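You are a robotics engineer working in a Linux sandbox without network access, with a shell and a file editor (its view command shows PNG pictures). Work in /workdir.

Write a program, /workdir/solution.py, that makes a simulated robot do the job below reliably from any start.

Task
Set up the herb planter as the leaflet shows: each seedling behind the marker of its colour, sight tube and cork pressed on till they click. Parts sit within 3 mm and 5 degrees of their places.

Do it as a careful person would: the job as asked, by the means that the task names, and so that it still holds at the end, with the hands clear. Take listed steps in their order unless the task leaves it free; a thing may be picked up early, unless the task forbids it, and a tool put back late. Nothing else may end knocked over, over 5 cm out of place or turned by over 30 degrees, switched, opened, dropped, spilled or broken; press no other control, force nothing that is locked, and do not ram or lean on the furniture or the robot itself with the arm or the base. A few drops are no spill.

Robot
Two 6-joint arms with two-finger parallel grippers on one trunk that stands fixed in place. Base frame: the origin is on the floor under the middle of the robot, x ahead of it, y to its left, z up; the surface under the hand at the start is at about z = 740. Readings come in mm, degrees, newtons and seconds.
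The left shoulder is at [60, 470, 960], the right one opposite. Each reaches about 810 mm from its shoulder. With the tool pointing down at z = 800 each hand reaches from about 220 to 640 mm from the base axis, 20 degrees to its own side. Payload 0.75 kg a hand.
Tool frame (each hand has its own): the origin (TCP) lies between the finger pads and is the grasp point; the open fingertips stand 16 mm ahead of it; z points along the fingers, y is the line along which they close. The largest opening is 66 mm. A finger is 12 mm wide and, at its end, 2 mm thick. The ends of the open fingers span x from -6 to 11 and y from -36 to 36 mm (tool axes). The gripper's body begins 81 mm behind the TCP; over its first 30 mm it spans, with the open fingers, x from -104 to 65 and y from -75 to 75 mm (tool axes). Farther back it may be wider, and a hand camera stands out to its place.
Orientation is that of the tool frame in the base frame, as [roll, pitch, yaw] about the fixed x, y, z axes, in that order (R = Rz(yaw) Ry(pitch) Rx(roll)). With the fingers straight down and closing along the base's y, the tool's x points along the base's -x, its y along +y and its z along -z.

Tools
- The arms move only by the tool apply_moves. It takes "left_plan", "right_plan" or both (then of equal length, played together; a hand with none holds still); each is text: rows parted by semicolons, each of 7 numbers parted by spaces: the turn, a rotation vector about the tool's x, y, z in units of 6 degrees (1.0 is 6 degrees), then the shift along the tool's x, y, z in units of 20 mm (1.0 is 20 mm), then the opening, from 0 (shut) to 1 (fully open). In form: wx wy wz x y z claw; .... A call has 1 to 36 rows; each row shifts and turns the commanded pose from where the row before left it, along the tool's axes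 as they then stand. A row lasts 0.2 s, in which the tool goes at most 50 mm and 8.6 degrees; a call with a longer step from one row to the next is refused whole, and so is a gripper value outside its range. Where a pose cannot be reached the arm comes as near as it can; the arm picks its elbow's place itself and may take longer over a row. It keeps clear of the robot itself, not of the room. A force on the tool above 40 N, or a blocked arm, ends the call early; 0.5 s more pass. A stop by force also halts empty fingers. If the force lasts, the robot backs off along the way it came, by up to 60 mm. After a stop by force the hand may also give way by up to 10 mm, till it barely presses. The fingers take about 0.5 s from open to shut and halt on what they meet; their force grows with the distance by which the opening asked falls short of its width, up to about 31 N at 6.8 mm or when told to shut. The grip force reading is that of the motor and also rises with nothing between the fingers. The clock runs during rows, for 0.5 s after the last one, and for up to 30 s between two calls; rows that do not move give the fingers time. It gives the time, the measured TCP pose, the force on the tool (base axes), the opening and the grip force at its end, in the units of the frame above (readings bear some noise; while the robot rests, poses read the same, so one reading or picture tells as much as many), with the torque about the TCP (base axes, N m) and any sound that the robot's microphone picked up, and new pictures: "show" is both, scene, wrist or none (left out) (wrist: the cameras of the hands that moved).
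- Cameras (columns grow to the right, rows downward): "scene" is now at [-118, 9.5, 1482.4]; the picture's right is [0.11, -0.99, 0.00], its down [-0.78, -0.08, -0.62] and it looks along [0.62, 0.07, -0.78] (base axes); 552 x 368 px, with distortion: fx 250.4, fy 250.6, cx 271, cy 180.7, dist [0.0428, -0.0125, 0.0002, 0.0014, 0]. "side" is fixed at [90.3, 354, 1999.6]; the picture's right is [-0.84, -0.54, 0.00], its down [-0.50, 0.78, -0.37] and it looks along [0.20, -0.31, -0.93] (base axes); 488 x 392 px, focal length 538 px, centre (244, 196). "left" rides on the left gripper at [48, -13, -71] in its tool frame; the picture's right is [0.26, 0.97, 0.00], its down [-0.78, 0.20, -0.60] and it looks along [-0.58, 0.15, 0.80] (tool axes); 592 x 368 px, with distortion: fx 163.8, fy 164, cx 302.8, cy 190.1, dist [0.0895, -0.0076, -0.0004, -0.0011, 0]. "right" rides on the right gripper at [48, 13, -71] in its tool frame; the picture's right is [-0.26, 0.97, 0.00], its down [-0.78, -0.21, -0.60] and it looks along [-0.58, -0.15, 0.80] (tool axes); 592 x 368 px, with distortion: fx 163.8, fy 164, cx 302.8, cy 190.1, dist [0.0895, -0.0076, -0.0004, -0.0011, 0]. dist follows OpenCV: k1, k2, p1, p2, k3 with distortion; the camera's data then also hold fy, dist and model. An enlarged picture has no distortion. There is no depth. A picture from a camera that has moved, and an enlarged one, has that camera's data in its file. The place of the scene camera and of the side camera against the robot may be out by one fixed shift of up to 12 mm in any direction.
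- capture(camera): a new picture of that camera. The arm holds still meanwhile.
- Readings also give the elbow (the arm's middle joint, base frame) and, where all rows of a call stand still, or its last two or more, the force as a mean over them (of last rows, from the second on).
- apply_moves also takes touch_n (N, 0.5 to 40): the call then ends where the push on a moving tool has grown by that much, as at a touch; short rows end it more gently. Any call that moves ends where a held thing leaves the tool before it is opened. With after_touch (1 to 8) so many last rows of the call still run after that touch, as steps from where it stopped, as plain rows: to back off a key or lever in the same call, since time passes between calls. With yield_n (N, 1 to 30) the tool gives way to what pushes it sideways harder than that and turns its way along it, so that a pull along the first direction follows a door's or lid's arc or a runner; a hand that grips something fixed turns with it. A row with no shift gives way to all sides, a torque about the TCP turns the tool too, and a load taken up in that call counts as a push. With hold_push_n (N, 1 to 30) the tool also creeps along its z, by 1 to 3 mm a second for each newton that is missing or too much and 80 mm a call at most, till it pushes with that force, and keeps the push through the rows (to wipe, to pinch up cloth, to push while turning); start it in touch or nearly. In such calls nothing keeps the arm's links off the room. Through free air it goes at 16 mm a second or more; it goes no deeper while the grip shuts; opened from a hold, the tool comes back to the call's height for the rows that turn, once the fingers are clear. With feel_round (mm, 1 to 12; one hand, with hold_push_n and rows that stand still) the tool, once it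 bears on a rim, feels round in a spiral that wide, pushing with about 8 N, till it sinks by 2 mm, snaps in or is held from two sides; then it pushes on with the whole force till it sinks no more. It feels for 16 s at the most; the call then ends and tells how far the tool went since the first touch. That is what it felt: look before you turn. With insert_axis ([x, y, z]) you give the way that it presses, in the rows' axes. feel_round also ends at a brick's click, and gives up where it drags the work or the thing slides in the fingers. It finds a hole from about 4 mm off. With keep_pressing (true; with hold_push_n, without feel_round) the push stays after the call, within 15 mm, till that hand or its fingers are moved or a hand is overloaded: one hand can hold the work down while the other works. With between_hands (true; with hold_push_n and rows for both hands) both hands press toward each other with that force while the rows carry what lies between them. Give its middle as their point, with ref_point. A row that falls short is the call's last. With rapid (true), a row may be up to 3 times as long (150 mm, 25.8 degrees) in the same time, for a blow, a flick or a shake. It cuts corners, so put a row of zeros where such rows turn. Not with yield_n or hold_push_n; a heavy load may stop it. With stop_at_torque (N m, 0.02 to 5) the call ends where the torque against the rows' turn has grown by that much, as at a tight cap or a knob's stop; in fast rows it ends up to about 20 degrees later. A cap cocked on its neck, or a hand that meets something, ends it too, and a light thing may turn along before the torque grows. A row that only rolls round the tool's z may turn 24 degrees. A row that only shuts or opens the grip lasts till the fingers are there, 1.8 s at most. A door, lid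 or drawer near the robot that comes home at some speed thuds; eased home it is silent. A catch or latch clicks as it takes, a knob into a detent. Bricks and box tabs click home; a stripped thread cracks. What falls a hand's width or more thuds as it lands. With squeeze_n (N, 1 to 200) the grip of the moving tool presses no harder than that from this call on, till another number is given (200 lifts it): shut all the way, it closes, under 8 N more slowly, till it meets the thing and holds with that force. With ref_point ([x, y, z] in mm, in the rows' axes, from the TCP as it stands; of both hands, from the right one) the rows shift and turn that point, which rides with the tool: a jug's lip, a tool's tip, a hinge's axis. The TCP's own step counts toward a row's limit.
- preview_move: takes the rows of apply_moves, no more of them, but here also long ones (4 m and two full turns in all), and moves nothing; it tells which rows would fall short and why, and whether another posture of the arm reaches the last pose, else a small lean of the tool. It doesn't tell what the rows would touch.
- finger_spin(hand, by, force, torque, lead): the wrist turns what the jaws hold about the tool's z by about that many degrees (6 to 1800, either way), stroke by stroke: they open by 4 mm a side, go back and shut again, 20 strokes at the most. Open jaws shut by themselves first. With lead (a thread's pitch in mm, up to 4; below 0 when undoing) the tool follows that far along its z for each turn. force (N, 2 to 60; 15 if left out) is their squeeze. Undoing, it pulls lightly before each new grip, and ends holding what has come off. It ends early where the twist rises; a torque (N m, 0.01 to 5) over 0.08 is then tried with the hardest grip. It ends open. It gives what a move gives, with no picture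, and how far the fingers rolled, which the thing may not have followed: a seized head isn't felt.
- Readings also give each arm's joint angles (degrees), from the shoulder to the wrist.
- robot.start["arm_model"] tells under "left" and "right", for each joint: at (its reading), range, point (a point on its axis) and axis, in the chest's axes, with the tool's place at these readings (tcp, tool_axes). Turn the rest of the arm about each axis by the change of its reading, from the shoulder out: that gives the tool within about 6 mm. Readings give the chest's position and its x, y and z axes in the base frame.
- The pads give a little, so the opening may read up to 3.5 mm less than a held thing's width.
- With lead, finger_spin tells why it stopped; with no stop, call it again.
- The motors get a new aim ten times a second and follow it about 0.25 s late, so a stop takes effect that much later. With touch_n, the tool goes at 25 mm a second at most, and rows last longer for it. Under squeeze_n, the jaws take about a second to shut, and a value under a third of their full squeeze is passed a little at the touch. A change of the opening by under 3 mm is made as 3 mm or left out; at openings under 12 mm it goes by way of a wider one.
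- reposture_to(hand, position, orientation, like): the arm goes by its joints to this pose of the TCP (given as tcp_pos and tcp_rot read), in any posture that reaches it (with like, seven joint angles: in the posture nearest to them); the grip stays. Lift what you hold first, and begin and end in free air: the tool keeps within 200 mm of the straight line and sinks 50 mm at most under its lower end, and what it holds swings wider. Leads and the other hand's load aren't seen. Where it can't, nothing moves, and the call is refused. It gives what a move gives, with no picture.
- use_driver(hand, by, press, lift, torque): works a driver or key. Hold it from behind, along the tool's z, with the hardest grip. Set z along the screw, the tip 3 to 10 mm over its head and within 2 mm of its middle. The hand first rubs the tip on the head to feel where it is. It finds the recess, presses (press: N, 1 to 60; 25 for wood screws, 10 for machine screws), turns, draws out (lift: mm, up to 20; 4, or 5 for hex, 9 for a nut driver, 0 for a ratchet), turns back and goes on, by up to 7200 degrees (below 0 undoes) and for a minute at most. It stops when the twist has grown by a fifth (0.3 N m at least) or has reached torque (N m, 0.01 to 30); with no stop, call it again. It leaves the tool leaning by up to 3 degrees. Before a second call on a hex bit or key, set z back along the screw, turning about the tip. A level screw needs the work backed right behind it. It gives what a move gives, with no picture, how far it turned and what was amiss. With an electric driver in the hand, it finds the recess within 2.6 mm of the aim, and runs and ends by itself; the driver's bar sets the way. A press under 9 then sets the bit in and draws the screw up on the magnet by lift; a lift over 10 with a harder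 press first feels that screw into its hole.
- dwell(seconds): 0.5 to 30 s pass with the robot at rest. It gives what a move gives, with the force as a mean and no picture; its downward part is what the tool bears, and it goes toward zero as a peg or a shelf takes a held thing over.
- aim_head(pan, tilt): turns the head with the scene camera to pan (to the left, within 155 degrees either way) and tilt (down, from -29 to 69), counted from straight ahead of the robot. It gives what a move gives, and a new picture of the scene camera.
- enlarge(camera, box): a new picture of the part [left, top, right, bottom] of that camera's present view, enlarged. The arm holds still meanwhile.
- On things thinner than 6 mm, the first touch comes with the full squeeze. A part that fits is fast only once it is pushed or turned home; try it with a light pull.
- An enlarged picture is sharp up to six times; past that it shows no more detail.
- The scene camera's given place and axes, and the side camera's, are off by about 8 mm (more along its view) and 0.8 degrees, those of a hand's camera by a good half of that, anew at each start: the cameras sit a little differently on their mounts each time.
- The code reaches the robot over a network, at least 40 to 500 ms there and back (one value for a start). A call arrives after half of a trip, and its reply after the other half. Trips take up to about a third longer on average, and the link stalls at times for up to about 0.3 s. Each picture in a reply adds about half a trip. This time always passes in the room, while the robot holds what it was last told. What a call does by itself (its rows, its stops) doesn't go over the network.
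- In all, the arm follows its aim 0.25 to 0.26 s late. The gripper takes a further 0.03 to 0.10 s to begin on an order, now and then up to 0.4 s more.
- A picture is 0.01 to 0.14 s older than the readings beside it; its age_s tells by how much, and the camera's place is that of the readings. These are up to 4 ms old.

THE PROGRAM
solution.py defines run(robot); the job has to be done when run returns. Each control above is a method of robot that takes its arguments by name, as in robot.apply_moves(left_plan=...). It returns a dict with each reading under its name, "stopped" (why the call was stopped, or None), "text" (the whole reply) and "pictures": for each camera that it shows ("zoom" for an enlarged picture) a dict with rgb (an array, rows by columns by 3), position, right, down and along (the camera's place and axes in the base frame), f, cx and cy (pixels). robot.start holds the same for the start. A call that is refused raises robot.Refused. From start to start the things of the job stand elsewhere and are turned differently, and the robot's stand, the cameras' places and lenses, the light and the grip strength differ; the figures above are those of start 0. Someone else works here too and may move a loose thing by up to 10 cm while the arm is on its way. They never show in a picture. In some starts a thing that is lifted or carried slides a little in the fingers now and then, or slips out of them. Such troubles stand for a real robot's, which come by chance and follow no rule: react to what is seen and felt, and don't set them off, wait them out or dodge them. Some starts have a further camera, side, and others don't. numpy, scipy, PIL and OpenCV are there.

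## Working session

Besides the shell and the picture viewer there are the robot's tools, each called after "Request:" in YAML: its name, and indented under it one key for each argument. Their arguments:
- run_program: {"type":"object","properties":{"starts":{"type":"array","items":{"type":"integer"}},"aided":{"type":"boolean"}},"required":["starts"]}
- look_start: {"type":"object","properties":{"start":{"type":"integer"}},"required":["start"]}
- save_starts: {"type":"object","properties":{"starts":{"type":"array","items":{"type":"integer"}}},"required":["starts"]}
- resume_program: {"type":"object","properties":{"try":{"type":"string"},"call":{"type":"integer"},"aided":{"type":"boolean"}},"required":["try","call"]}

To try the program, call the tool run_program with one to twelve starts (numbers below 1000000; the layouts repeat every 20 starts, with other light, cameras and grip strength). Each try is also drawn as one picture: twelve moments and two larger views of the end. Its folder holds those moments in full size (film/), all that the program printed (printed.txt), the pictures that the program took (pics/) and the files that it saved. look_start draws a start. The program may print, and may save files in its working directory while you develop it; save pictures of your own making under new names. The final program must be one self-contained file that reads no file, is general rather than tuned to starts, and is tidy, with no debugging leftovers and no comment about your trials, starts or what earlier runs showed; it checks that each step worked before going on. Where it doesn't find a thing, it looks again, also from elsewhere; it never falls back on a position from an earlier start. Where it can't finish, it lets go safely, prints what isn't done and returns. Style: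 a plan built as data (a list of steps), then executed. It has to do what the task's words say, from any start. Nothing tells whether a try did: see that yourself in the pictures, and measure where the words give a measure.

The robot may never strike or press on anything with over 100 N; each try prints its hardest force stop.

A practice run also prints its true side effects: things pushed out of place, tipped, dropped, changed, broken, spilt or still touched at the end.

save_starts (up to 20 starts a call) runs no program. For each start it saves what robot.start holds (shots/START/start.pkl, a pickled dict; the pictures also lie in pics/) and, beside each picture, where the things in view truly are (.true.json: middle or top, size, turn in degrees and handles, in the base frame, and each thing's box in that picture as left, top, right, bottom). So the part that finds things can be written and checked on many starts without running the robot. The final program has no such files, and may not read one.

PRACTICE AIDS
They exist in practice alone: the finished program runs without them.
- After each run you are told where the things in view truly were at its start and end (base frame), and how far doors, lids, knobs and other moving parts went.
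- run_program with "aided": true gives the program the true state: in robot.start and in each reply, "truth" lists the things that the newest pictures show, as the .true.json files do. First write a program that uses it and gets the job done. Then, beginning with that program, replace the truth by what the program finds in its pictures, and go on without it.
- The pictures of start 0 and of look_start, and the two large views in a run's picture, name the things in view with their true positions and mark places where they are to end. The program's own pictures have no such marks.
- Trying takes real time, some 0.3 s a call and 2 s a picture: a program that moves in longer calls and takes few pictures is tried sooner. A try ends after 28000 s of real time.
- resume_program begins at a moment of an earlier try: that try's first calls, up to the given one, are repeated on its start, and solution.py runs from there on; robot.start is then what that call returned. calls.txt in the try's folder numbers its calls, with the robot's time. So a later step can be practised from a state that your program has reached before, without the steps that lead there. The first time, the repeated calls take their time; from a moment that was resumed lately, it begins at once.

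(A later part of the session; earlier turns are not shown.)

```bash
cd /workdir && ls && ls src dev && wc -l src/* && cat dev/build.sh && cat dev/wrap.py
```

```text
dev
pics
runs
shots
solution.py
src
start0
dev:
D.pkl
b302.pkl
ba.py
build.sh
cams.pkl
cast.pkl
dr
drift.py
drift2.py
e1.py
e2.py
ed.py
exp1.py
exp2.py
exp3.py
exp4.py
exp5.py
exp6.py
exp_head.py
fin.py
final_041.py
finger.pkl
jl.py
lg
lib.py
mk.py
model0.py
o.png
o1.png
opt.json
pecks.py
plot.py
poses.pkl
seat.py
sheet.py
show.py
src_021
src_023
src_026
src_029
src_030
src_032
src_034
src_036
src_038
src_041
st.py
sv.py
t1.py
t10.py
t11.py
t12.py
t13.py
t14.py
t15.py
t16.py
t17.py
t2.py
t20.py
t21.py
t22.py
t23.py
t24.py
t25.py
t26.py
t3.py
t30.py
t31.py
t32.py
t33.py
t34.py
t35.py
t36.py
t37.py
t38.py
t4.py
t40.py
t41.py
t42.py
t43.py
t44.py
t45.py
t5.py
t50.py
t51.py
t52.py
t53.py
t6.py
t60.py
t61.py
t62.py
t63.py
t64.py
t65.py
t66.py
t67.py
t7.py
t70.py
t71.py
t72.py
t73.py
t74.py
t8.py
t80.py
t81.py
t82.py
t83.py
t84.py
t85.py
t86.py
t9.py
tr
unused.py
util.py
v302.pkl
wrap.py

src:
10_base.py
20_shapes.py
25_kit.py
30_vision.py
40_chain.py
45_bench.py
50_hand.py
55_reach.py
60_job.py
    93 src/10_base.py
   166 src/20_shapes.py
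   176 src/25_kit.py
   420 src/30_vision.py
    62 src/40_chain.py
   322 src/45_bench.py
   283 src/50_hand.py
   287 src/55_reach.py
   401 src/60_job.py
  2210 total
#!/bin/bash
cd /workdir
python3 - "$@" <<'P'
import glob,sys
s='\n\n\n'.join(open(f).read().strip('\n') for f in sorted(glob.glob('src/*.py')))+'\n'
if 'final' not in sys.argv: s+=open('dev/wrap.py').read()
open('solution.py','w').write(s);compile(s,'s','exec');print(len(s.split('\n')),'lines')
P


# ======================= development only =======================
import pickle, time, traceback, os, glob, json
np.set_printoptions(precision=1, suppress=True, linewidth=220)
LOG, TRUTH, CALLS = [], {}, [0]
_DEV = open('dev.txt', 'w'); _print = print
def print(*a, **k):
    k.pop('flush', None); _print(*a, file=_DEV, flush=True, **k)
OPT = json.load(open('/workdir/dev/opt.json')) if os.path.exists('/workdir/dev/opt.json') else {}
_rd = Hand.read
def _r2(s, reply): _rd(s, reply); s.force = np.array(reply[s.side + '_contact_force'])
Hand.read = _r2
DROP = {}
class Spy:
    def __init__(s, robot): s._r = robot; s.start = robot.start; s.Refused = robot.Refused; s.t = 0
    def __getattr__(s, name):
        def call(**k):
            CALLS[0] += 1
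            cut = DROP.pop('cut', None) if name == 'apply_moves' else None
            if cut:
                key = cut[0] + '_plan'; rows = [q.split() for q in k[key].split(';')]; n0 = OPT.get('row0', 1); n = min(n0 + int(cut[1] * (min(len(rows), OPT.get('rows', 99) + 1) - n0)), len(rows) - 1)
                for q in rows[n:]: q[6] = '%.3f' % min(1, (cut[2] + 9) / 66)
                k[key] = '; '.join(' '.join(q) for q in rows[:n + 3])
            r = getattr(s._r, name)(**k); s.t = r.get('t', s.t)
            if cut: r = dict(r); r['stopped'] = 'forced drop'; r[cut[0] + '_finger_gap'] = 0.0; say('FORCED DROP at row', n, 'of', len(rows))
            for p in (r.get('pictures') or {}).values(): p['call'] = CALLS[0]
            if r.get('truth'): TRUTH['now'] = r['truth']
            extra = [l for l in r['text'].split('\n') if not l.startswith(('left', 'right', 'chest', 't:', 'head')) and name == 'apply_moves']
            if extra: print('      #%d' % CALLS[0], extra)
            return r
        return call
def say(*a): print('#%d' % CALLS[0], *a, flush=True)
_vinit = View.__init__
def _vi(s, picture, mount=None): _vinit(s, picture, mount); s.call = picture.get('call')
View.__init__ = _vi
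NAMES = {id(k.shape): n for n, k in KINDS.items()}
LAST = {}
_frun = Fit.run
def _fr(s, views, reaches):
    before, b0 = [b.pose for b in s.bodies], s.bearer
    _frun(s, views, reaches)
    e = dict(calls=[v.call for v in views], mount=views[0].mount, bearer=b0, start=s.start, slack=s.slacks[0], reaches=reaches, out=(s.bearer, s.doubt), truth=TRUTH.get('now'), tag=LAST.get('tag'), gap=LAST.get('gap'),
             bodies=[dict(name=NAMES.get(id(b.shape)), before=p, start=b.start, pose=b.pose, slack=b.slack, rides=b.rides, used=b.used, pivot=b.pivot[:3, 3], seen=b.seen, support=b.support) for b, p in zip(s.bodies, before)])
    if reaches in ((2, 2), (30, 10, 5, 3)) or len(views) > 1: LOG.append(e)
    if LAST.get('tag'):
        if reaches not in ((2, 2), (30, 10, 5, 3)):
            LAST['n'] = LAST.get('n', 0) + 1
            return s
        t = 'fit%d %s d=%s %.2f' % (LAST.pop('n', 0), LAST['tag'], step_between(s.start, s.bearer), s.support)
        for b, q in zip(s.bodies, e['bodies']):
            if b.rides and b.used or q['name'] and q['name'] == LAST.get('focus') and np.allclose(b.start, LAST.get('fpose')):
                t += ' | %s %s %d/%.2f' % (q['name'], -b.way_back(), b.seen, b.support)
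            elif q['name'] and b.seen > 20 and b.support < 0.35: t += ' | ?%s %d/%.2f' % (q['name'], b.seen, b.support)
        say('   ', t)
    return s
Fit.run = _fr
def wrap(cls, name, before=None, after=None):
    f = getattr(cls, name)
    def g(s, *a, **k):
        if before: before(s, *a, **k)
        try: return f(s, *a, **k)
        finally:
            if after: after(s, *a, **k)
    setattr(cls, name, g)
def _lb(s, hand, focus=None, *a, **k): LAST.update(tag=hand.side, gap=hand.gap, focus=focus and focus.name, fpose=focus.pose if focus else np.eye(4))
def _la(s, hand, *a, **k):
    LAST['tag'] = None
    if LAST.get('put') and s.bench.placed(LAST['put'][1].base):
        part, step, spin = LAST['put']
        P = hand.pose @ hand.hold if hand.part else part.pose
        if P is not None: say('      off', step_between(spin, inverse(s.bench.seat(step)) @ P), 'gap', hand.gap, 'F', hand.force)
wrap(Job, 'look', _lb, _la)
wrap(Job, 'calibrate', lambda s, h: LAST.update(tag='cal ' + h.side, gap=60, focus=None, fpose=np.eye(4)), lambda s, h: (LAST.update(tag=None), say('calibrated', h.side, h.mount[:3, 3], LAST.get('sharp'), 'true-read', step_between(h.read_pose, h.pose))))
_fm = find_mount
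def find_mount(*a):
    r = _fm(*a); LAST['sharp'] = '%.2f' % r[1]; return r
def _desc(T): return 'h%.0f t%.0f' % (np.degrees(np.arctan2(-T[0, 1], T[1, 1])), np.degrees(np.arccos(-T[2, 2])))
wrap(Job, 'fetch', lambda s, part, grip: say('FETCH', part.name, part.pose[:3, 3], 'lean %.0f' % lean_of(part.pose), grip.hand.side, _desc(part.pose @ grip.tool), 't', s.robot.t))
wrap(Job, 'put', lambda s, h, step, spin: (LAST.update(put=(h.part, step, spin)), say('PUT', step.name, step.at if step.name == 'stop' else '', 'gap', h.gap, _desc(s.bench.seat(step) @ spin @ inverse(h.hold)))), lambda s, *a: LAST.update(put=None))
def _mapped(p): return '%s %s lean %.0f toward %.0f roll %.0f' % (p.name, carry(p.pose, p.kind.shape.middle), lean_of(p.pose), np.degrees(np.arctan2(p.pose[1, 2], p.pose[0, 2])), np.degrees(np.arcsin(p.pose[2, 1])))
wrap(Job, 'scout', lambda s, p: say('SCOUT', p.name), lambda s, p: p.pose is not None and say('SCOUTED', _mapped(p), 'trough', s.bench.trough.pose[:3, 3]))
wrap(Job, 'dislodge', lambda s, p: say('DISLODGE', _mapped(p)))
wrap(Job, 'grasp', lambda s, p, g: tumbled(p.pose) and say('   GRASP', g.hand.side, _desc(p.pose @ g.tool), 'pad', carry(g.tool, PAD), 'width %.1f' % g.width))
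_tr = Bench.trial
def _t2(s, part, view, camera, masks, frame, slack, reaches):
    tag, LAST['tag'] = LAST.get('tag'), None
    r = _tr(s, part, view, camera, masks, frame, slack, reaches); LAST['tag'] = tag; LAST.setdefault('trials', []).append((round(float(r[0]), 2), round(lean_of(r[1])), 'a' if slack is ASKEW else 'r')); return r
Bench.trial = _t2
SEARCH = []
def _logged(name):
    f0 = getattr(Bench, name)
    def g(s, part, view, camera, *a):
        LAST['trials'] = []
        if len(a) > 1:
            f = io.BytesIO(); _P(f).dump(dict(what=name, bench=s, part=part, view=view, camera=camera, masks=a[0], area=a[1], call=CALLS[0], truth=TRUTH.get('now'))); SEARCH.append(f.getvalue()); pickle.dump(SEARCH, open('search.pkl', 'wb'))
        r = f0(s, part, view, camera, *a)
        if CALLS[0] > 7: say('  ', name, part.name, ' '.join('%s/%d%s' % t for t in sorted(LAST['trials'])[::-1][:4]), np.array(r).round().tolist() if name == 'clues' else '')
        return r
    setattr(Bench, name, g)
for _n in ('search', 'clues', 'examine'): _logged(_n)
wrap(Job, 'press', lambda s, part: say('PRESS', part.name))
def _lu(s, goal, point):
    lv = carry(goal, point)[2]
    say('      line_up %d' % (CALLS[0] - LAST['c']), step_between(goal @ pose(point), s.gauge.pose(s.dipped(s.mean_angles, point, lv)) @ pose(point)), 'up %.1f' % (carry(s.pose, point)[2] - lv)); LAST['goal'] = goal
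wrap(Hand, 'line_up', lambda s, *a: LAST.update(c=CALLS[0]), _lu)
wrap(Hand, 'sink', lambda s, *a: LAST.update(c=CALLS[0]), lambda s, point, h, d=0: say('      sink %d' % (CALLS[0] - LAST['c']), step_between(LAST['goal'] @ pose(point), s.pose @ pose(point)), 'F', s.force))
wrap(Hand, 'set_fingers', None, lambda s, o, **k: o == 0 and say('      shut', s.gap))
wrap(Hand, 'push', None, lambda s, goal, point, force: say('      push', force, step_between(goal @ pose(point), s.pose @ pose(point)), 'F', s.force))
def _sv(s, *a):
    e = LOG[-1] if LOG else {}
    say('survey missing', [p.name for p in s.parts if p.pose is None], ' '.join('%s %.2f' % (b['name'].replace('seedling', 's').replace('marker', 'm'), b['support']) for b in e.get('bodies', ()) if b['name'] and b['support'] < 0.65))
    for q in TRUTH.get('now') or ():
        if q['tilt'] > 5 and q['centre'][2] < 950: print('   TILTED', q['name'], q['centre'], q['yaw'], q['tilt'])
    for p in s.known():
        if tumbled(p.pose): print('   MAPPED', p.name, carry(p.pose, p.kind.shape.middle), 'lean %.0f toward %.0f' % (lean_of(p.pose), np.degrees(np.arctan2(p.pose[1, 2], p.pose[0, 2]))), 'trough', s.trough.pose[:3, 3])
wrap(Bench, 'survey', None, _sv)
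import io, sys, re
JOINT = []
_cmd = Hand.command
def _c(s, aims, rest=1, **k):
    f, names = sys._getframe(1), []
    while f and len(names) < 5:
        if f.f_code.co_name not in ('g', '<lambda>'): names.append(f.f_code.co_name)
        f = f.f_back
    e = dict(call=CALLS[0] + 1, side=s.side, by=names, part=s.part and s.part.name, aim0=s.aim, q0=s.angles, aims=list(aims), strain=s.strain, sag=s.sag, friction=s.friction, hold=s.hold, F0=s.force)
    if s.part and DROP.get('now') and names[1] == 'travel':
        DROP['now'] = False; DROP['cut'] = (s.side, DROP['rng'].uniform(), s.held_gap)
    try: _cmd(s, aims, rest, **k)
    except Trouble:
        if s.part and not s.holds: say('SLIP', s.part.name, 'at', (s.pose @ s.hold)[:3, 3], 'from', s.part.last[:3, 3], names[1:4], 'F', s.force)
        raise
    finally:
        e.update(aim=s.aim, q=s.angles, F=s.force, pose=s.pose, J=s.slopes(s.angles, s.hold[:3, 3] if s.part else PAD)); JOINT.append(e)
Hand.command = _c
class _P(pickle.Pickler):
    def persistent_id(s, o):
        if isinstance(o, Spy): return ('robot', 0)
        if isinstance(o, Kind): return ('kind', [n for n, k in KINDS.items() if k is o][0])
        if isinstance(o, Step) and o in PLAN: return ('step', PLAN.index(o))
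        if isinstance(o, type) and globals().get(o.__name__) is o and o.__module__ == Job.__module__: return ('cls', o.__name__)
class _U(pickle.Unpickler):
    def persistent_load(s, p): return {'robot': lambda: LAST['robot'], 'kind': lambda: KINDS[p[1]], 'step': lambda: PLAN[p[1]], 'cls': lambda: globals()[p[1]]}[p[0]]()
STATES = {}
def _dump(s, *a):
    f = io.BytesIO(); _P(f).dump(s.__dict__); STATES[CALLS[0]] = f.getvalue()
    pickle.dump(STATES, open('states.pkl', 'wb'))
wrap(Job, 'advance', _dump)
_jinit = Job.__init__
def _time_of(r, c): return [float(re.findall(r'[0-9.]+', l)[1]) for l in open('/workdir/runs/%s/calls.txt' % r) if l.split()[0] == str(c)][0]
def _ji(s, robot):
    LAST['robot'] = robot
    if OPT.get('resume'):
        r, c = min(OPT['resume'], key=lambda q: abs(_time_of(*q) - robot.start['t'])); CALLS[0] = c; print('resumed', r, c, OPT)
        s.__dict__.update(_U(io.BytesIO(pickle.load(open('/workdir/runs/%s/states.pkl' % r, 'rb'))[c])).load())
    else: _jinit(s, robot)
Job.__init__ = _ji
def _succ(action, *args):
    try: action(*args)
    except Exception as e:
        print('Trouble:', e) if isinstance(e, (Trouble, LAST['robot'].Refused)) else print('CRASH', traceback.format_exc())
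        return False
    return True
Job.succeeds = staticmethod(_succ)
_run = run
def run(robot):
    t = time.time()
    if OPT.get('steps'):
        _co = Job.carry_out
        Job.carry_out = lambda s, step: _co(s, step) if PLAN.index(step) in OPT['steps'] else True
    if OPT.get('drops'):
        rng = DROP['rng'] = np.random.default_rng(int(abs(robot.start['left_tcp_pos'][0] * robot.start['right_tcp_pos'][1]) * 10) + OPT.get('seed', 0))
        pool = OPT.get('pool') or range(len(PLAN)); chosen = set(rng.choice(pool, OPT['drops'], replace=False)); _co2, gone = Job.carry_out, set()
        def _co3(s, step):
            n = PLAN.index(step)
            if n in gone or s.bench.board.pose is not None and not any(p.name == step.kind and (not p.step or p.step is step) for p in s.bench.parts) or s.bench.board.pose is not None and not s.bench.placed(step.base): return True
            DROP['now'] = n in chosen; chosen.discard(n)
            if not _co2(s, step):
                say('STEP FAILED', step.name); gone.add(n); s.succeeds(s.put_back); s.bench.parts = [p for p in s.bench.parts if p.pose is not None and (lean_of(p.pose) < 2 or p.name != step.kind)]; s.succeeds(s.recover)
            return True
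        Job.carry_out = _co3
    try: _run(Spy(robot))
    except Exception: print(traceback.format_exc())
    for q in TRUTH.get('now') or (): print(q['name'], q['centre'], q['yaw'], q['tilt'], q['foot_top_z'])
    pickle.dump(LOG, open('log.pkl', 'wb')); pickle.dump(JOINT, open('joint.pkl', 'wb'))
    say('END real %.0fs cpu %.0fs' % (time.time() - t, time.process_time()))
```

```bash
cd /workdir && cat src/10_base.py src/20_shapes.py src/25_kit.py
```

```text
"""Sets up the herb planter: float, deck, sight tube, cork, pots, seedlings and markers.

The head camera maps the kit by fitting models of the parts to the edges in its pictures. Each
hand is then steered by its own camera, which sees the held part and its place at once.
Lengths are in mm, angles in degrees unless a name says otherwise, poses are 4 x 4 matrices.
"""
from copy import copy
from dataclasses import dataclass, replace
from itertools import chain, product
from operator import itemgetter

import cv2
import numpy as np
from scipy.spatial import ConvexHull
from scipy.spatial.transform import Rotation

UP = np.array([0.0, 0.0, 1.0])
FIRST = itemgetter(0)


class Trouble(Exception):
    """A step did not go as planned."""


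# ---------------------------------------------------------------------------------- poses

def turn(vector):
    """The rotation matrix of a rotation vector."""
    return cv2.Rodrigues(np.radians(np.asarray(vector, float)))[0]


def turn_of(matrix):
    """The rotation vector of a rotation matrix."""
    return np.degrees(Rotation.from_matrix(matrix).as_rotvec())


def pose(place=(0, 0, 0), axes=None):
    out = np.eye(4)
    out[:3, 3] = place
    if axes is not None:
        out[:3, :3] = axes
    return out


def upright(place, yaw=0.0):
    return pose(place, turn([0, 0, yaw]))


def inverse(frame):
    return np.linalg.inv(frame)


def carry(frame, points):
    return np.asarray(points, float) @ frame[:3, :3].T + frame[:3, 3]


def nudged(frame, step):
    """The frame shifted by step[:3] and turned about its own origin by step[3:], in outer axes."""
    return pose(frame[:3, 3] + step[:3], turn(step[3:]) @ frame[:3, :3])


def step_between(start, end):
    return np.r_[end[:3, 3] - start[:3, 3], turn_of(end[:3, :3] @ start[:3, :3].T)]


def raised(frame, height):
    return pose(frame[:3, 3] + height * UP, frame[:3, :3])


def yaw_of(frame):
    return np.degrees(np.arctan2(frame[1, 0] - frame[0, 1], frame[0, 0] + frame[1, 1]))


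def lean_of(frame):
    return np.degrees(np.arccos(np.clip(frame[2, 2], -1, 1)))


def tumbled(frame):
    return lean_of(frame) > 0.1


def fallen(frame):
    return lean_of(frame) > 30


def norm(vector):
    return float(np.linalg.norm(vector))


def unit(vectors):
    return vectors / np.maximum(np.linalg.norm(vectors, axis=-1, keepdims=True), 1e-9)


# ---------------------------------------------------------------------------------- shapes

COLOURS = {
    'board': (205, 180, 155), 'blue': (52, 78, 128), 'bamboo': (196, 128, 64),
    'clay': (200, 86, 58), 'walnut': (135, 84, 50), 'cork': (205, 148, 92),
    'red': (225, 48, 40), 'white': (225, 200, 185), 'glass': (150, 150, 148),
    'purple': (100, 44, 105), 'yellow': (200, 148, 30), 'orange': (205, 80, 26),
    'soil': (84, 60, 48), 'ink': (40, 38, 34),
    'table': (205, 160, 122), 'unknown': (128, 128, 128),
}
STUFF = {name: index for index, name in enumerate(COLOURS)}


def tones(rgb):
    """Logarithmic colour, in which light and colour cast are mere offsets."""
    return np.log(np.asarray(rgb, np.float32) + 12.0)


def tint(tone):
    return tone - tone.mean(axis=-1, keepdims=True)


TONES = tones(list(COLOURS.values()))
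GLOSS = np.array([name in ('blue', 'purple', 'yellow', 'orange', 'red') for name in COLOURS])


class Shape:
    """The surfaces of a thing, to trace rays and gaps, and the edges that pictures show of it."""

    def __init__(self):
        self.bands, self.blocks, self.limbs, self.curves = [], [], [], []
        self.corners = np.zeros((0, 3))

    def lathe(self, stuff, profile, rings=(), limbs=(), at=(0, 0)):
        """A turned surface; rings and limbs number the profile's points and spans that show."""
        for index, ((r0, z0), (r1, z1)) in enumerate(zip(profile, profile[1:])):
            self.bands.append((*at, r0, z0, r1, z1, STUFF[stuff]))
            if index in limbs:
                self.limbs.append((*at, r0, z0, r1, z1))
        for index in rings:
            self.ring(*profile[index], at)
        radius, heights = max(r for r, _ in profile), [z for _, z in profile]
        self._extend([at[0] - radius, at[1] - radius, min(heights)],
                     [at[0] + radius, at[1] + radius, max(heights)])
        return self

    def hull(self, stuff, points, holes=()):
        """A convex solid, with upright holes (x, y, radius) through it."""
        planes = np.unique(np.round(ConvexHull(points).equations, 6), axis=0)
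        self.blocks.append((planes, STUFF[stuff], holes))
        self._extend(*points)
        return self

    def box(self, stuff, xs, ys, zs, holes=()):
        return self.hull(stuff, [(x, y, z) for x in xs for y in ys for z in zs], holes)

    def ring(self, radius, height, at=(0, 0)):
        angle = np.linspace(0, 2 * np.pi, max(24, int(radius * 8)), endpoint=False)
        cos, sin = np.cos(angle), np.sin(angle)
        self.curves.append((np.c_[at[0] + radius * cos, at[1] + radius * sin, 0 * cos + height],
                            np.c_[-sin, cos, 0 * cos]))
        return self

    def line(self, start, end, trim=0.7):
        self.curves.append(self._line(start, end, trim))
        return self

    def frame(self, xs, ys, height, trim=0.7):
        """The four edges of a level rectangle."""
        for x in xs:
            self.line((x, ys[0], height), (x, ys[1], height), trim)
        for y in ys:
            self.line((xs[0], y, height), (xs[1], y, height), trim)
        return self

    @staticmethod
    def _line(start, end, trim):
        start, end = np.array(start, float), np.array(end, float)
        length, way = norm(end - start), unit(end - start)
        run = np.linspace(trim, length - trim, max(3, int(length / 0.8)))
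        return start + run[:, None] * way, np.tile(way, (len(run), 1))

    def _extend(self, *points):
        self.corners = np.vstack([self.corners, points])
        self.low, self.high = self.corners.min(axis=0), self.corners.max(axis=0)
        self.middle = (self.low + self.high) / 2

    def edges(self, eye):
        """Points and tangents of each edge, with the outlines of round faces as seen from eye."""
        curves = list(self.curves)
        for x, y, r0, z0, r1, z1 in self.limbs:
            reach = max(np.hypot(eye[0] - x, eye[1] - y), 1e-6)
            cos = (r0 + (r1 - r0) * (eye[2] - z0) / (z1 - z0)) / reach
            for sign in (1, -1) if abs(cos) < 0.97 else ():
                angle = np.arctan2(eye[1] - y, eye[0] - x) + sign * np.arccos(cos)
                curves.append(self._line(*[(x + r * np.cos(angle), y + r * np.sin(angle), z)
                                           for r, z in ((r0, z0), (r1, z1))], 0.7))
        return curves

    def cloud(self, stride=8):
        """Some points of the shape's edges."""
        return np.vstack([points[::stride] for points, _ in self.curves])

    def resting(self, axes):
        """The pose in which the shape, turned to these axes, lies on the level round the origin."""
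        foot = (self.cloud() @ axes[2]).min() if axes[2, 2] < 0.99 else 0
        return pose((*-axes[:2] @ self.middle, -foot), axes)

    def pitched(self, pitch, yaw=0.0):
        return self.resting(turn(yaw * UP) @ turn([0, pitch, 0]))

    def clearance(self, points):
        """A lower bound of each point's distance from the shape, with its hollows filled."""
        gaps = [(points @ planes[:, :3].T + planes[:, 3]).max(axis=1)
                for planes, _, _ in self.blocks]
        for x, y, r0, z0, r1, z1, _ in self.bands:
            gaps.append(np.maximum(np.hypot(points[:, 0] - x, points[:, 1] - y) - max(r0, r1),
                                   np.abs(points[:, 2] - (z0 + z1) / 2) - abs(z1 - z0) / 2))
        return np.min(gaps, axis=0)

    def trace(self, eye, rays):
        """For each unit ray from eye: the distance to the first surface, its stuff and normal."""
        depth, stuff = np.full(len(rays), np.inf), np.full(len(rays), -1)
        normal = np.zeros((len(rays), 3))
        rays = np.where(np.abs(rays) < 1e-9, 1e-9, rays)
        ends = np.stack([(self.low - 0.1 - eye) / rays, (self.high + 0.1 - eye) / rays])
        near = np.flatnonzero(ends.max(axis=0).min(axis=1) > ends.min(axis=0).max(axis=1).clip(0))
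        if not len(near):
            return depth, stuff, normal
        rays = rays[near]

        def hit(t, valid, kind, facing):
            valid = valid & (t > 0) & (t < depth[near])
            depth[near[valid]], stuff[near[valid]] = t[valid], kind
            normal[near[valid]] = np.broadcast_to(facing, rays.shape)[valid]

        for x, y, r0, z0, r1, z1, kind in self.bands:
            flat = eye[:2] - (x, y)
            if z0 == z1:
                t = (z0 - eye[2]) / rays[:, 2]
                radius = np.linalg.norm(flat + t[:, None] * rays[:, :2], axis=1)
                hit(t, (radius - r0) * (radius - r1) <= 0, kind, UP)
                continue
            slope = (r1 - r0) / (z1 - z0)
            r_eye, r_ray = r0 + slope * (eye[2] - z0), slope * rays[:, 2]
            a = (rays[:, :2] ** 2).sum(axis=1) - r_ray ** 2 + 1e-12
            b = rays[:, :2] @ flat - r_eye * r_ray
            square = b * b - a * (flat @ flat - r_eye ** 2)
            for sign in (1, -1):
                t = (sign * np.sqrt(square.clip(0)) - b) / a
                z = eye[2] + t * rays[:, 2]
                out = np.c_[unit(flat + t[:, None] * rays[:, :2]), 0 * t - slope]
                hit(t, (square > 0) & ((z - z0) * (z - z1) <= 0), kind, unit(out))
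        for planes, kind, holes in self.blocks:
            slant = rays @ planes[:, :3].T + 1e-12
            t = -(planes[:, :3] @ eye + planes[:, 3]) / slant
            entries = np.where(slant < 0, t, -np.inf)
            entry = entries.max(axis=1)
            valid = entry < np.where(slant > 0, t, np.inf).min(axis=1)
            for x, y, radius in holes:
                valid &= np.linalg.norm(eye[:2] + entry[:, None] * rays[:, :2] - (x, y),
                                        axis=1) > radius
            hit(entry, valid, kind, planes[entries.argmax(axis=1), :3])
        return depth, stuff, normal


# ---------------------------------------------------------------------------------- the kit

TABLE = 740.0
BOARD = np.array([170.0, 235.0, 12.0])
PITCH = 70.0
WELL, FILLER, POCKET = (0.0, 123.3), (0.0, -123.3), -44.6
HERBS = {'basil': ('purple', 77), 'chives': ('yellow', 90), 'parsley': ('orange', 70)}


def board_shape():
    """The potting board, with the rack for the markers and the stand for the float."""
    xs, ys, rack = (-BOARD[0], BOARD[0]), (-BOARD[1], BOARD[1]), ((-60, 120), (-223, -187.3))
    shape = Shape().box('board', xs, ys, (-BOARD[2], 0)).frame(xs, ys, 0, 12)
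    shape.box('walnut', *rack, (0, 16)).frame(*rack, 16, 4).frame(*rack, 0, 4)
    return shape.lathe('walnut', [(17.8, 0), (17.8, 12.3), (11.3, 12.3), (11.3, 0)], (0, 1, 2),
                       at=(-40, 200))


def trough_shape():
    shape = Shape().box('blue', (-31, 31), (-146, 146), (0, 4))
    for sign in (1, -1):
        shape.box('blue', (sign * 30.7, sign * 36.8), (-150, 150), (0, 51))
        shape.box('blue', (-35, 35), (sign * 146.3, sign * 152.3), (0, 51))
        shape.box('blue', (sign * 26.5, sign * 30.7), (-146.3, 146.3), (0, 44))
        shape.box('blue', (-31, 31), (sign * 141.3, sign * 146.3), (0, 44))
    for height in (0, 51):
        shape.frame((-36.8, 36.8), (-152.3, 152.3), height, 8)
    shape.frame((-30.7, 30.7), (-146.3, 146.3), 51).frame((-26.5, 26.5), (-141.3, 141.3), 44)
    shape.lathe('blue', [(14.7, 4), (14.7, 30.3), (11.8, 30.3), (11.8, 4)], (1, 2), at=WELL)
    rims = [((-50.9, -36.8), 11.8, 22), ((-50.9, -36.8), 11.8, 46), ((-47.5, -41.7), 7, 46),
            ((-47.5, -41.7), 7, 22)]
    for y in (PITCH, 0, -PITCH):
        corners = np.array([[(xs[end], y + sign * half, z) for xs, half, z in rims]
                            for end, sign in ((0, -1), (0, 1), (1, 1), (1, -1), (0, -1))])
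        for start, end, shown in zip(corners, corners[1:], ((0, 1, 2), (1, 2), (2,), (1, 2))):
            shape.hull('blue', [*start, *end])
            for rim in shown:
                shape.line(start[rim], end[rim])
    return shape


def deck_shape():
    holes = [(0, y, 21.6) for y in (PITCH, 0, -PITCH)] + [(*FILLER, 11.75)]
    shape = Shape().box('bamboo', (-30, 30), (-145, 145), (0, 15), holes)
    for height in (0, 15):
        shape.frame((-30, 30), (-145, 145), height, 4)
    for x, y, radius in holes:
        shape.lathe('bamboo', [(radius, 0), (radius, 15)], (0, 1), at=(x, y))
    return shape.lathe('bamboo', [(8.4, 15), (8.4, 21), (7.5, 23), (5.6, 23), (5.6, 0)], (1, 3),
                       at=WELL)


def float_shape():
    shape = Shape().lathe('white', [(0, 0), (10, 0), (10, 17), (3.8, 20)], (2,), (1,))
    return shape.lathe('red', [(3.8, 20), (3.8, 63), (2.5, 65.3), (0, 66)], (0,), (0,))


def tube_shape():
    shape = Shape().lathe('glass', [(12.85, 0.4), (12.85, 43.8), (11, 45), (0, 45)], (0, 1), (0,))
    for stuff, height in (('ink', 12.1), ('blue', 34.1)):
        shape.lathe(stuff, [(12.95, height), (12.95, height + 1.2)], (0, 1))
    return shape


def cork_shape():
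    return Shape().lathe('cork', [(0, 0), (10.7, 0.3), (11.7, 11.8), (16, 11.8), (16, 24),
                                  (15, 25.5), (0, 26)], (1, 3, 5), (1, 3))


def pot_shape():
    return Shape().lathe('clay', [(0, 0), (18.2, 0.3), (21, 26.3), (26, 26.3), (26, 38),
                                  (17.2, 37.6), (15, 4), (0, 4)], (1, 3, 4, 5), (1, 3))


def seedling_shape(colour, height):
    shape = Shape().lathe(colour, [(0, 0), (14.3, 0.5), (16.1, 20), (16.8, 49), (15.3, 50)],
                          (1, 4), (1, 2))
    shape.lathe('soil', [(15.3, 50), (0, 50)])
    return shape.lathe('unknown', [(6, 50), (16, 65), (16, height), (0, height)])


def marker_shape(colour):
    half, shape = [(4.5, 0), (6, 3), (6, 30), (18, 32), (18, 54)], Shape()
    for piece in (half[:3], half[2:]):
        shape.hull(colour, [(x, sign * y, z)
                            for x in (-2, 2) for sign in (1, -1) for y, z in piece])
    outline = half + [(-y, z) for y, z in half[::-1]] + half[:1]
    for x, (start, end) in product((-2, 2), zip(outline, outline[1:])):
        shape.line((x, *start), (x, *end))
    return shape


@dataclass(eq=False)
class Kind:
    """A sort of part and how to hold it.

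    The fingertips reach down to the height low, and lean by tilt at the most. Each of the holds is
    (y, width): where along the part they close and how wide it is there. A part that is not round
    may be gripped awry by the headings. falls are the pitches at which it may lie when it has been
    dropped. floor is the half size and the height of a face on which other parts may land. sockets
    are places on the board that keep it upright. Each of the props is (place, pitches, favour): a
    way in which it may come to rest on the trough, and how much that counts in a search.
    """
    shape: Shape
    colour: str
    low: float = 0.0
    holds: tuple = ()
    squeeze: float = 200.0
    tilt: int = 45
    round: bool = False
    headings: tuple = (0,)
    falls: tuple = ()
    floor: tuple = None
    sockets: tuple = ()
    props: tuple = ()

    @property
    def stands(self):
        return self.round or not self.sockets


KINDS = {
    'trough': Kind(trough_shape(), 'blue', floor=(30, 146, 4)),
    'board': Kind(board_shape(), 'board', floor=(*BOARD[:2], 0)),
    'deck': Kind(deck_shape(), 'bamboo', 7.2,
                 ((PITCH / 2, 28), (-PITCH / 2, 28), (118, 54), (-118, 54)),
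                 tilt=30, floor=(30, 145, 15),
                 props=(((-10, 0, 52), (-8, 0, 8), 0.1), ((-75, 0, 0), range(-90, -19, 14), -0.1))),
    'pot': Kind(pot_shape(), 'clay', 28.2, ((0, 52),), 14, round=True, falls=(73, 180)),
    **{f'{herb} seedling': Kind(seedling_shape(colour, height), colour, 37.2, ((0, 33),), 14,
                                round=True, falls=(87,))
       for herb, (colour, height) in HERBS.items()},
    **{f'{herb} marker': Kind(marker_shape(colour), colour, 35, ((0, 36),), tilt=70,
                              headings=(-10, -5, 0, 5, 10), falls=(90,),
                              sockets=((-40, -205), (30, -205), (100, -205)))
       for herb, (colour, _) in HERBS.items()},
    'float': Kind(float_shape(), 'red', 49, ((0, 7),), 14, round=True, falls=(90,),
                  sockets=((-40, 200),)),
    'tube': Kind(tube_shape(), 'glass', 21, ((0, 26),), round=True, falls=(90, 180)),
    'cork': Kind(cork_shape(), 'cork', 15.4, ((0, 32),), round=True, falls=(90, 180)),
}


@dataclass(eq=False)
class Step:
    """One step of the leaflet: a part of this kind goes to the place at, in the frame of base.

    clear is the height over that seat at which the part is free of the base. Each of the gates is
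    (height, depth, slant): there the part meets an opening, and it is in once it has sunk by that
    depth. A long part is slanted, so that its end (that far from its middle) goes in first. sights
    are points of the base to look at, where the part hides its place.
    """
    name: str
    kind: str
    base: str
    at: tuple
    clear: float
    gates: tuple = ()
    end: float = 0.0
    sights: tuple = ()
    clicks: bool = False


ROW = (('basil', PITCH), ('chives', 0.0), ('parsley', -PITCH))
PLAN = [
    Step('float', 'float', 'trough', (*WELL, 7), 44, ((23.5, 6, 0),)),
    Step('deck', 'deck', 'trough', (0, 0, 44), 30, ((29, 6, 0), (7, 4.5, 2)), end=145,
         sights=((-40, PITCH, 50), (-40, -PITCH, 50))),
    Step('sight tube', 'tube', 'deck', (*WELL, 16.5), 14, ((6.5, 4, 0),), clicks=True),
    Step('cork', 'cork', 'deck', (*FILLER, 4), 11, ((11, 5, 0),), clicks=True),
    *[Step(f'{herb} pot', 'pot', 'deck', (0, y, -10.3), 26, ((25.5, 6, 0),)) for herb, y in ROW],
    *[Step(f'{herb} seedling', f'{herb} seedling', f'{herb} pot', (0, 0, 4.5), 34, ((33, 6, 0),))
      for herb, _ in sorted(ROW, key=lambda entry: HERBS[entry[0]][1])],
    *[Step(f'{herb} marker', f'{herb} marker', 'trough', (POCKET, y, 28), 18, ((18, 8, 0),))
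      for herb, y in ROW],
]
```

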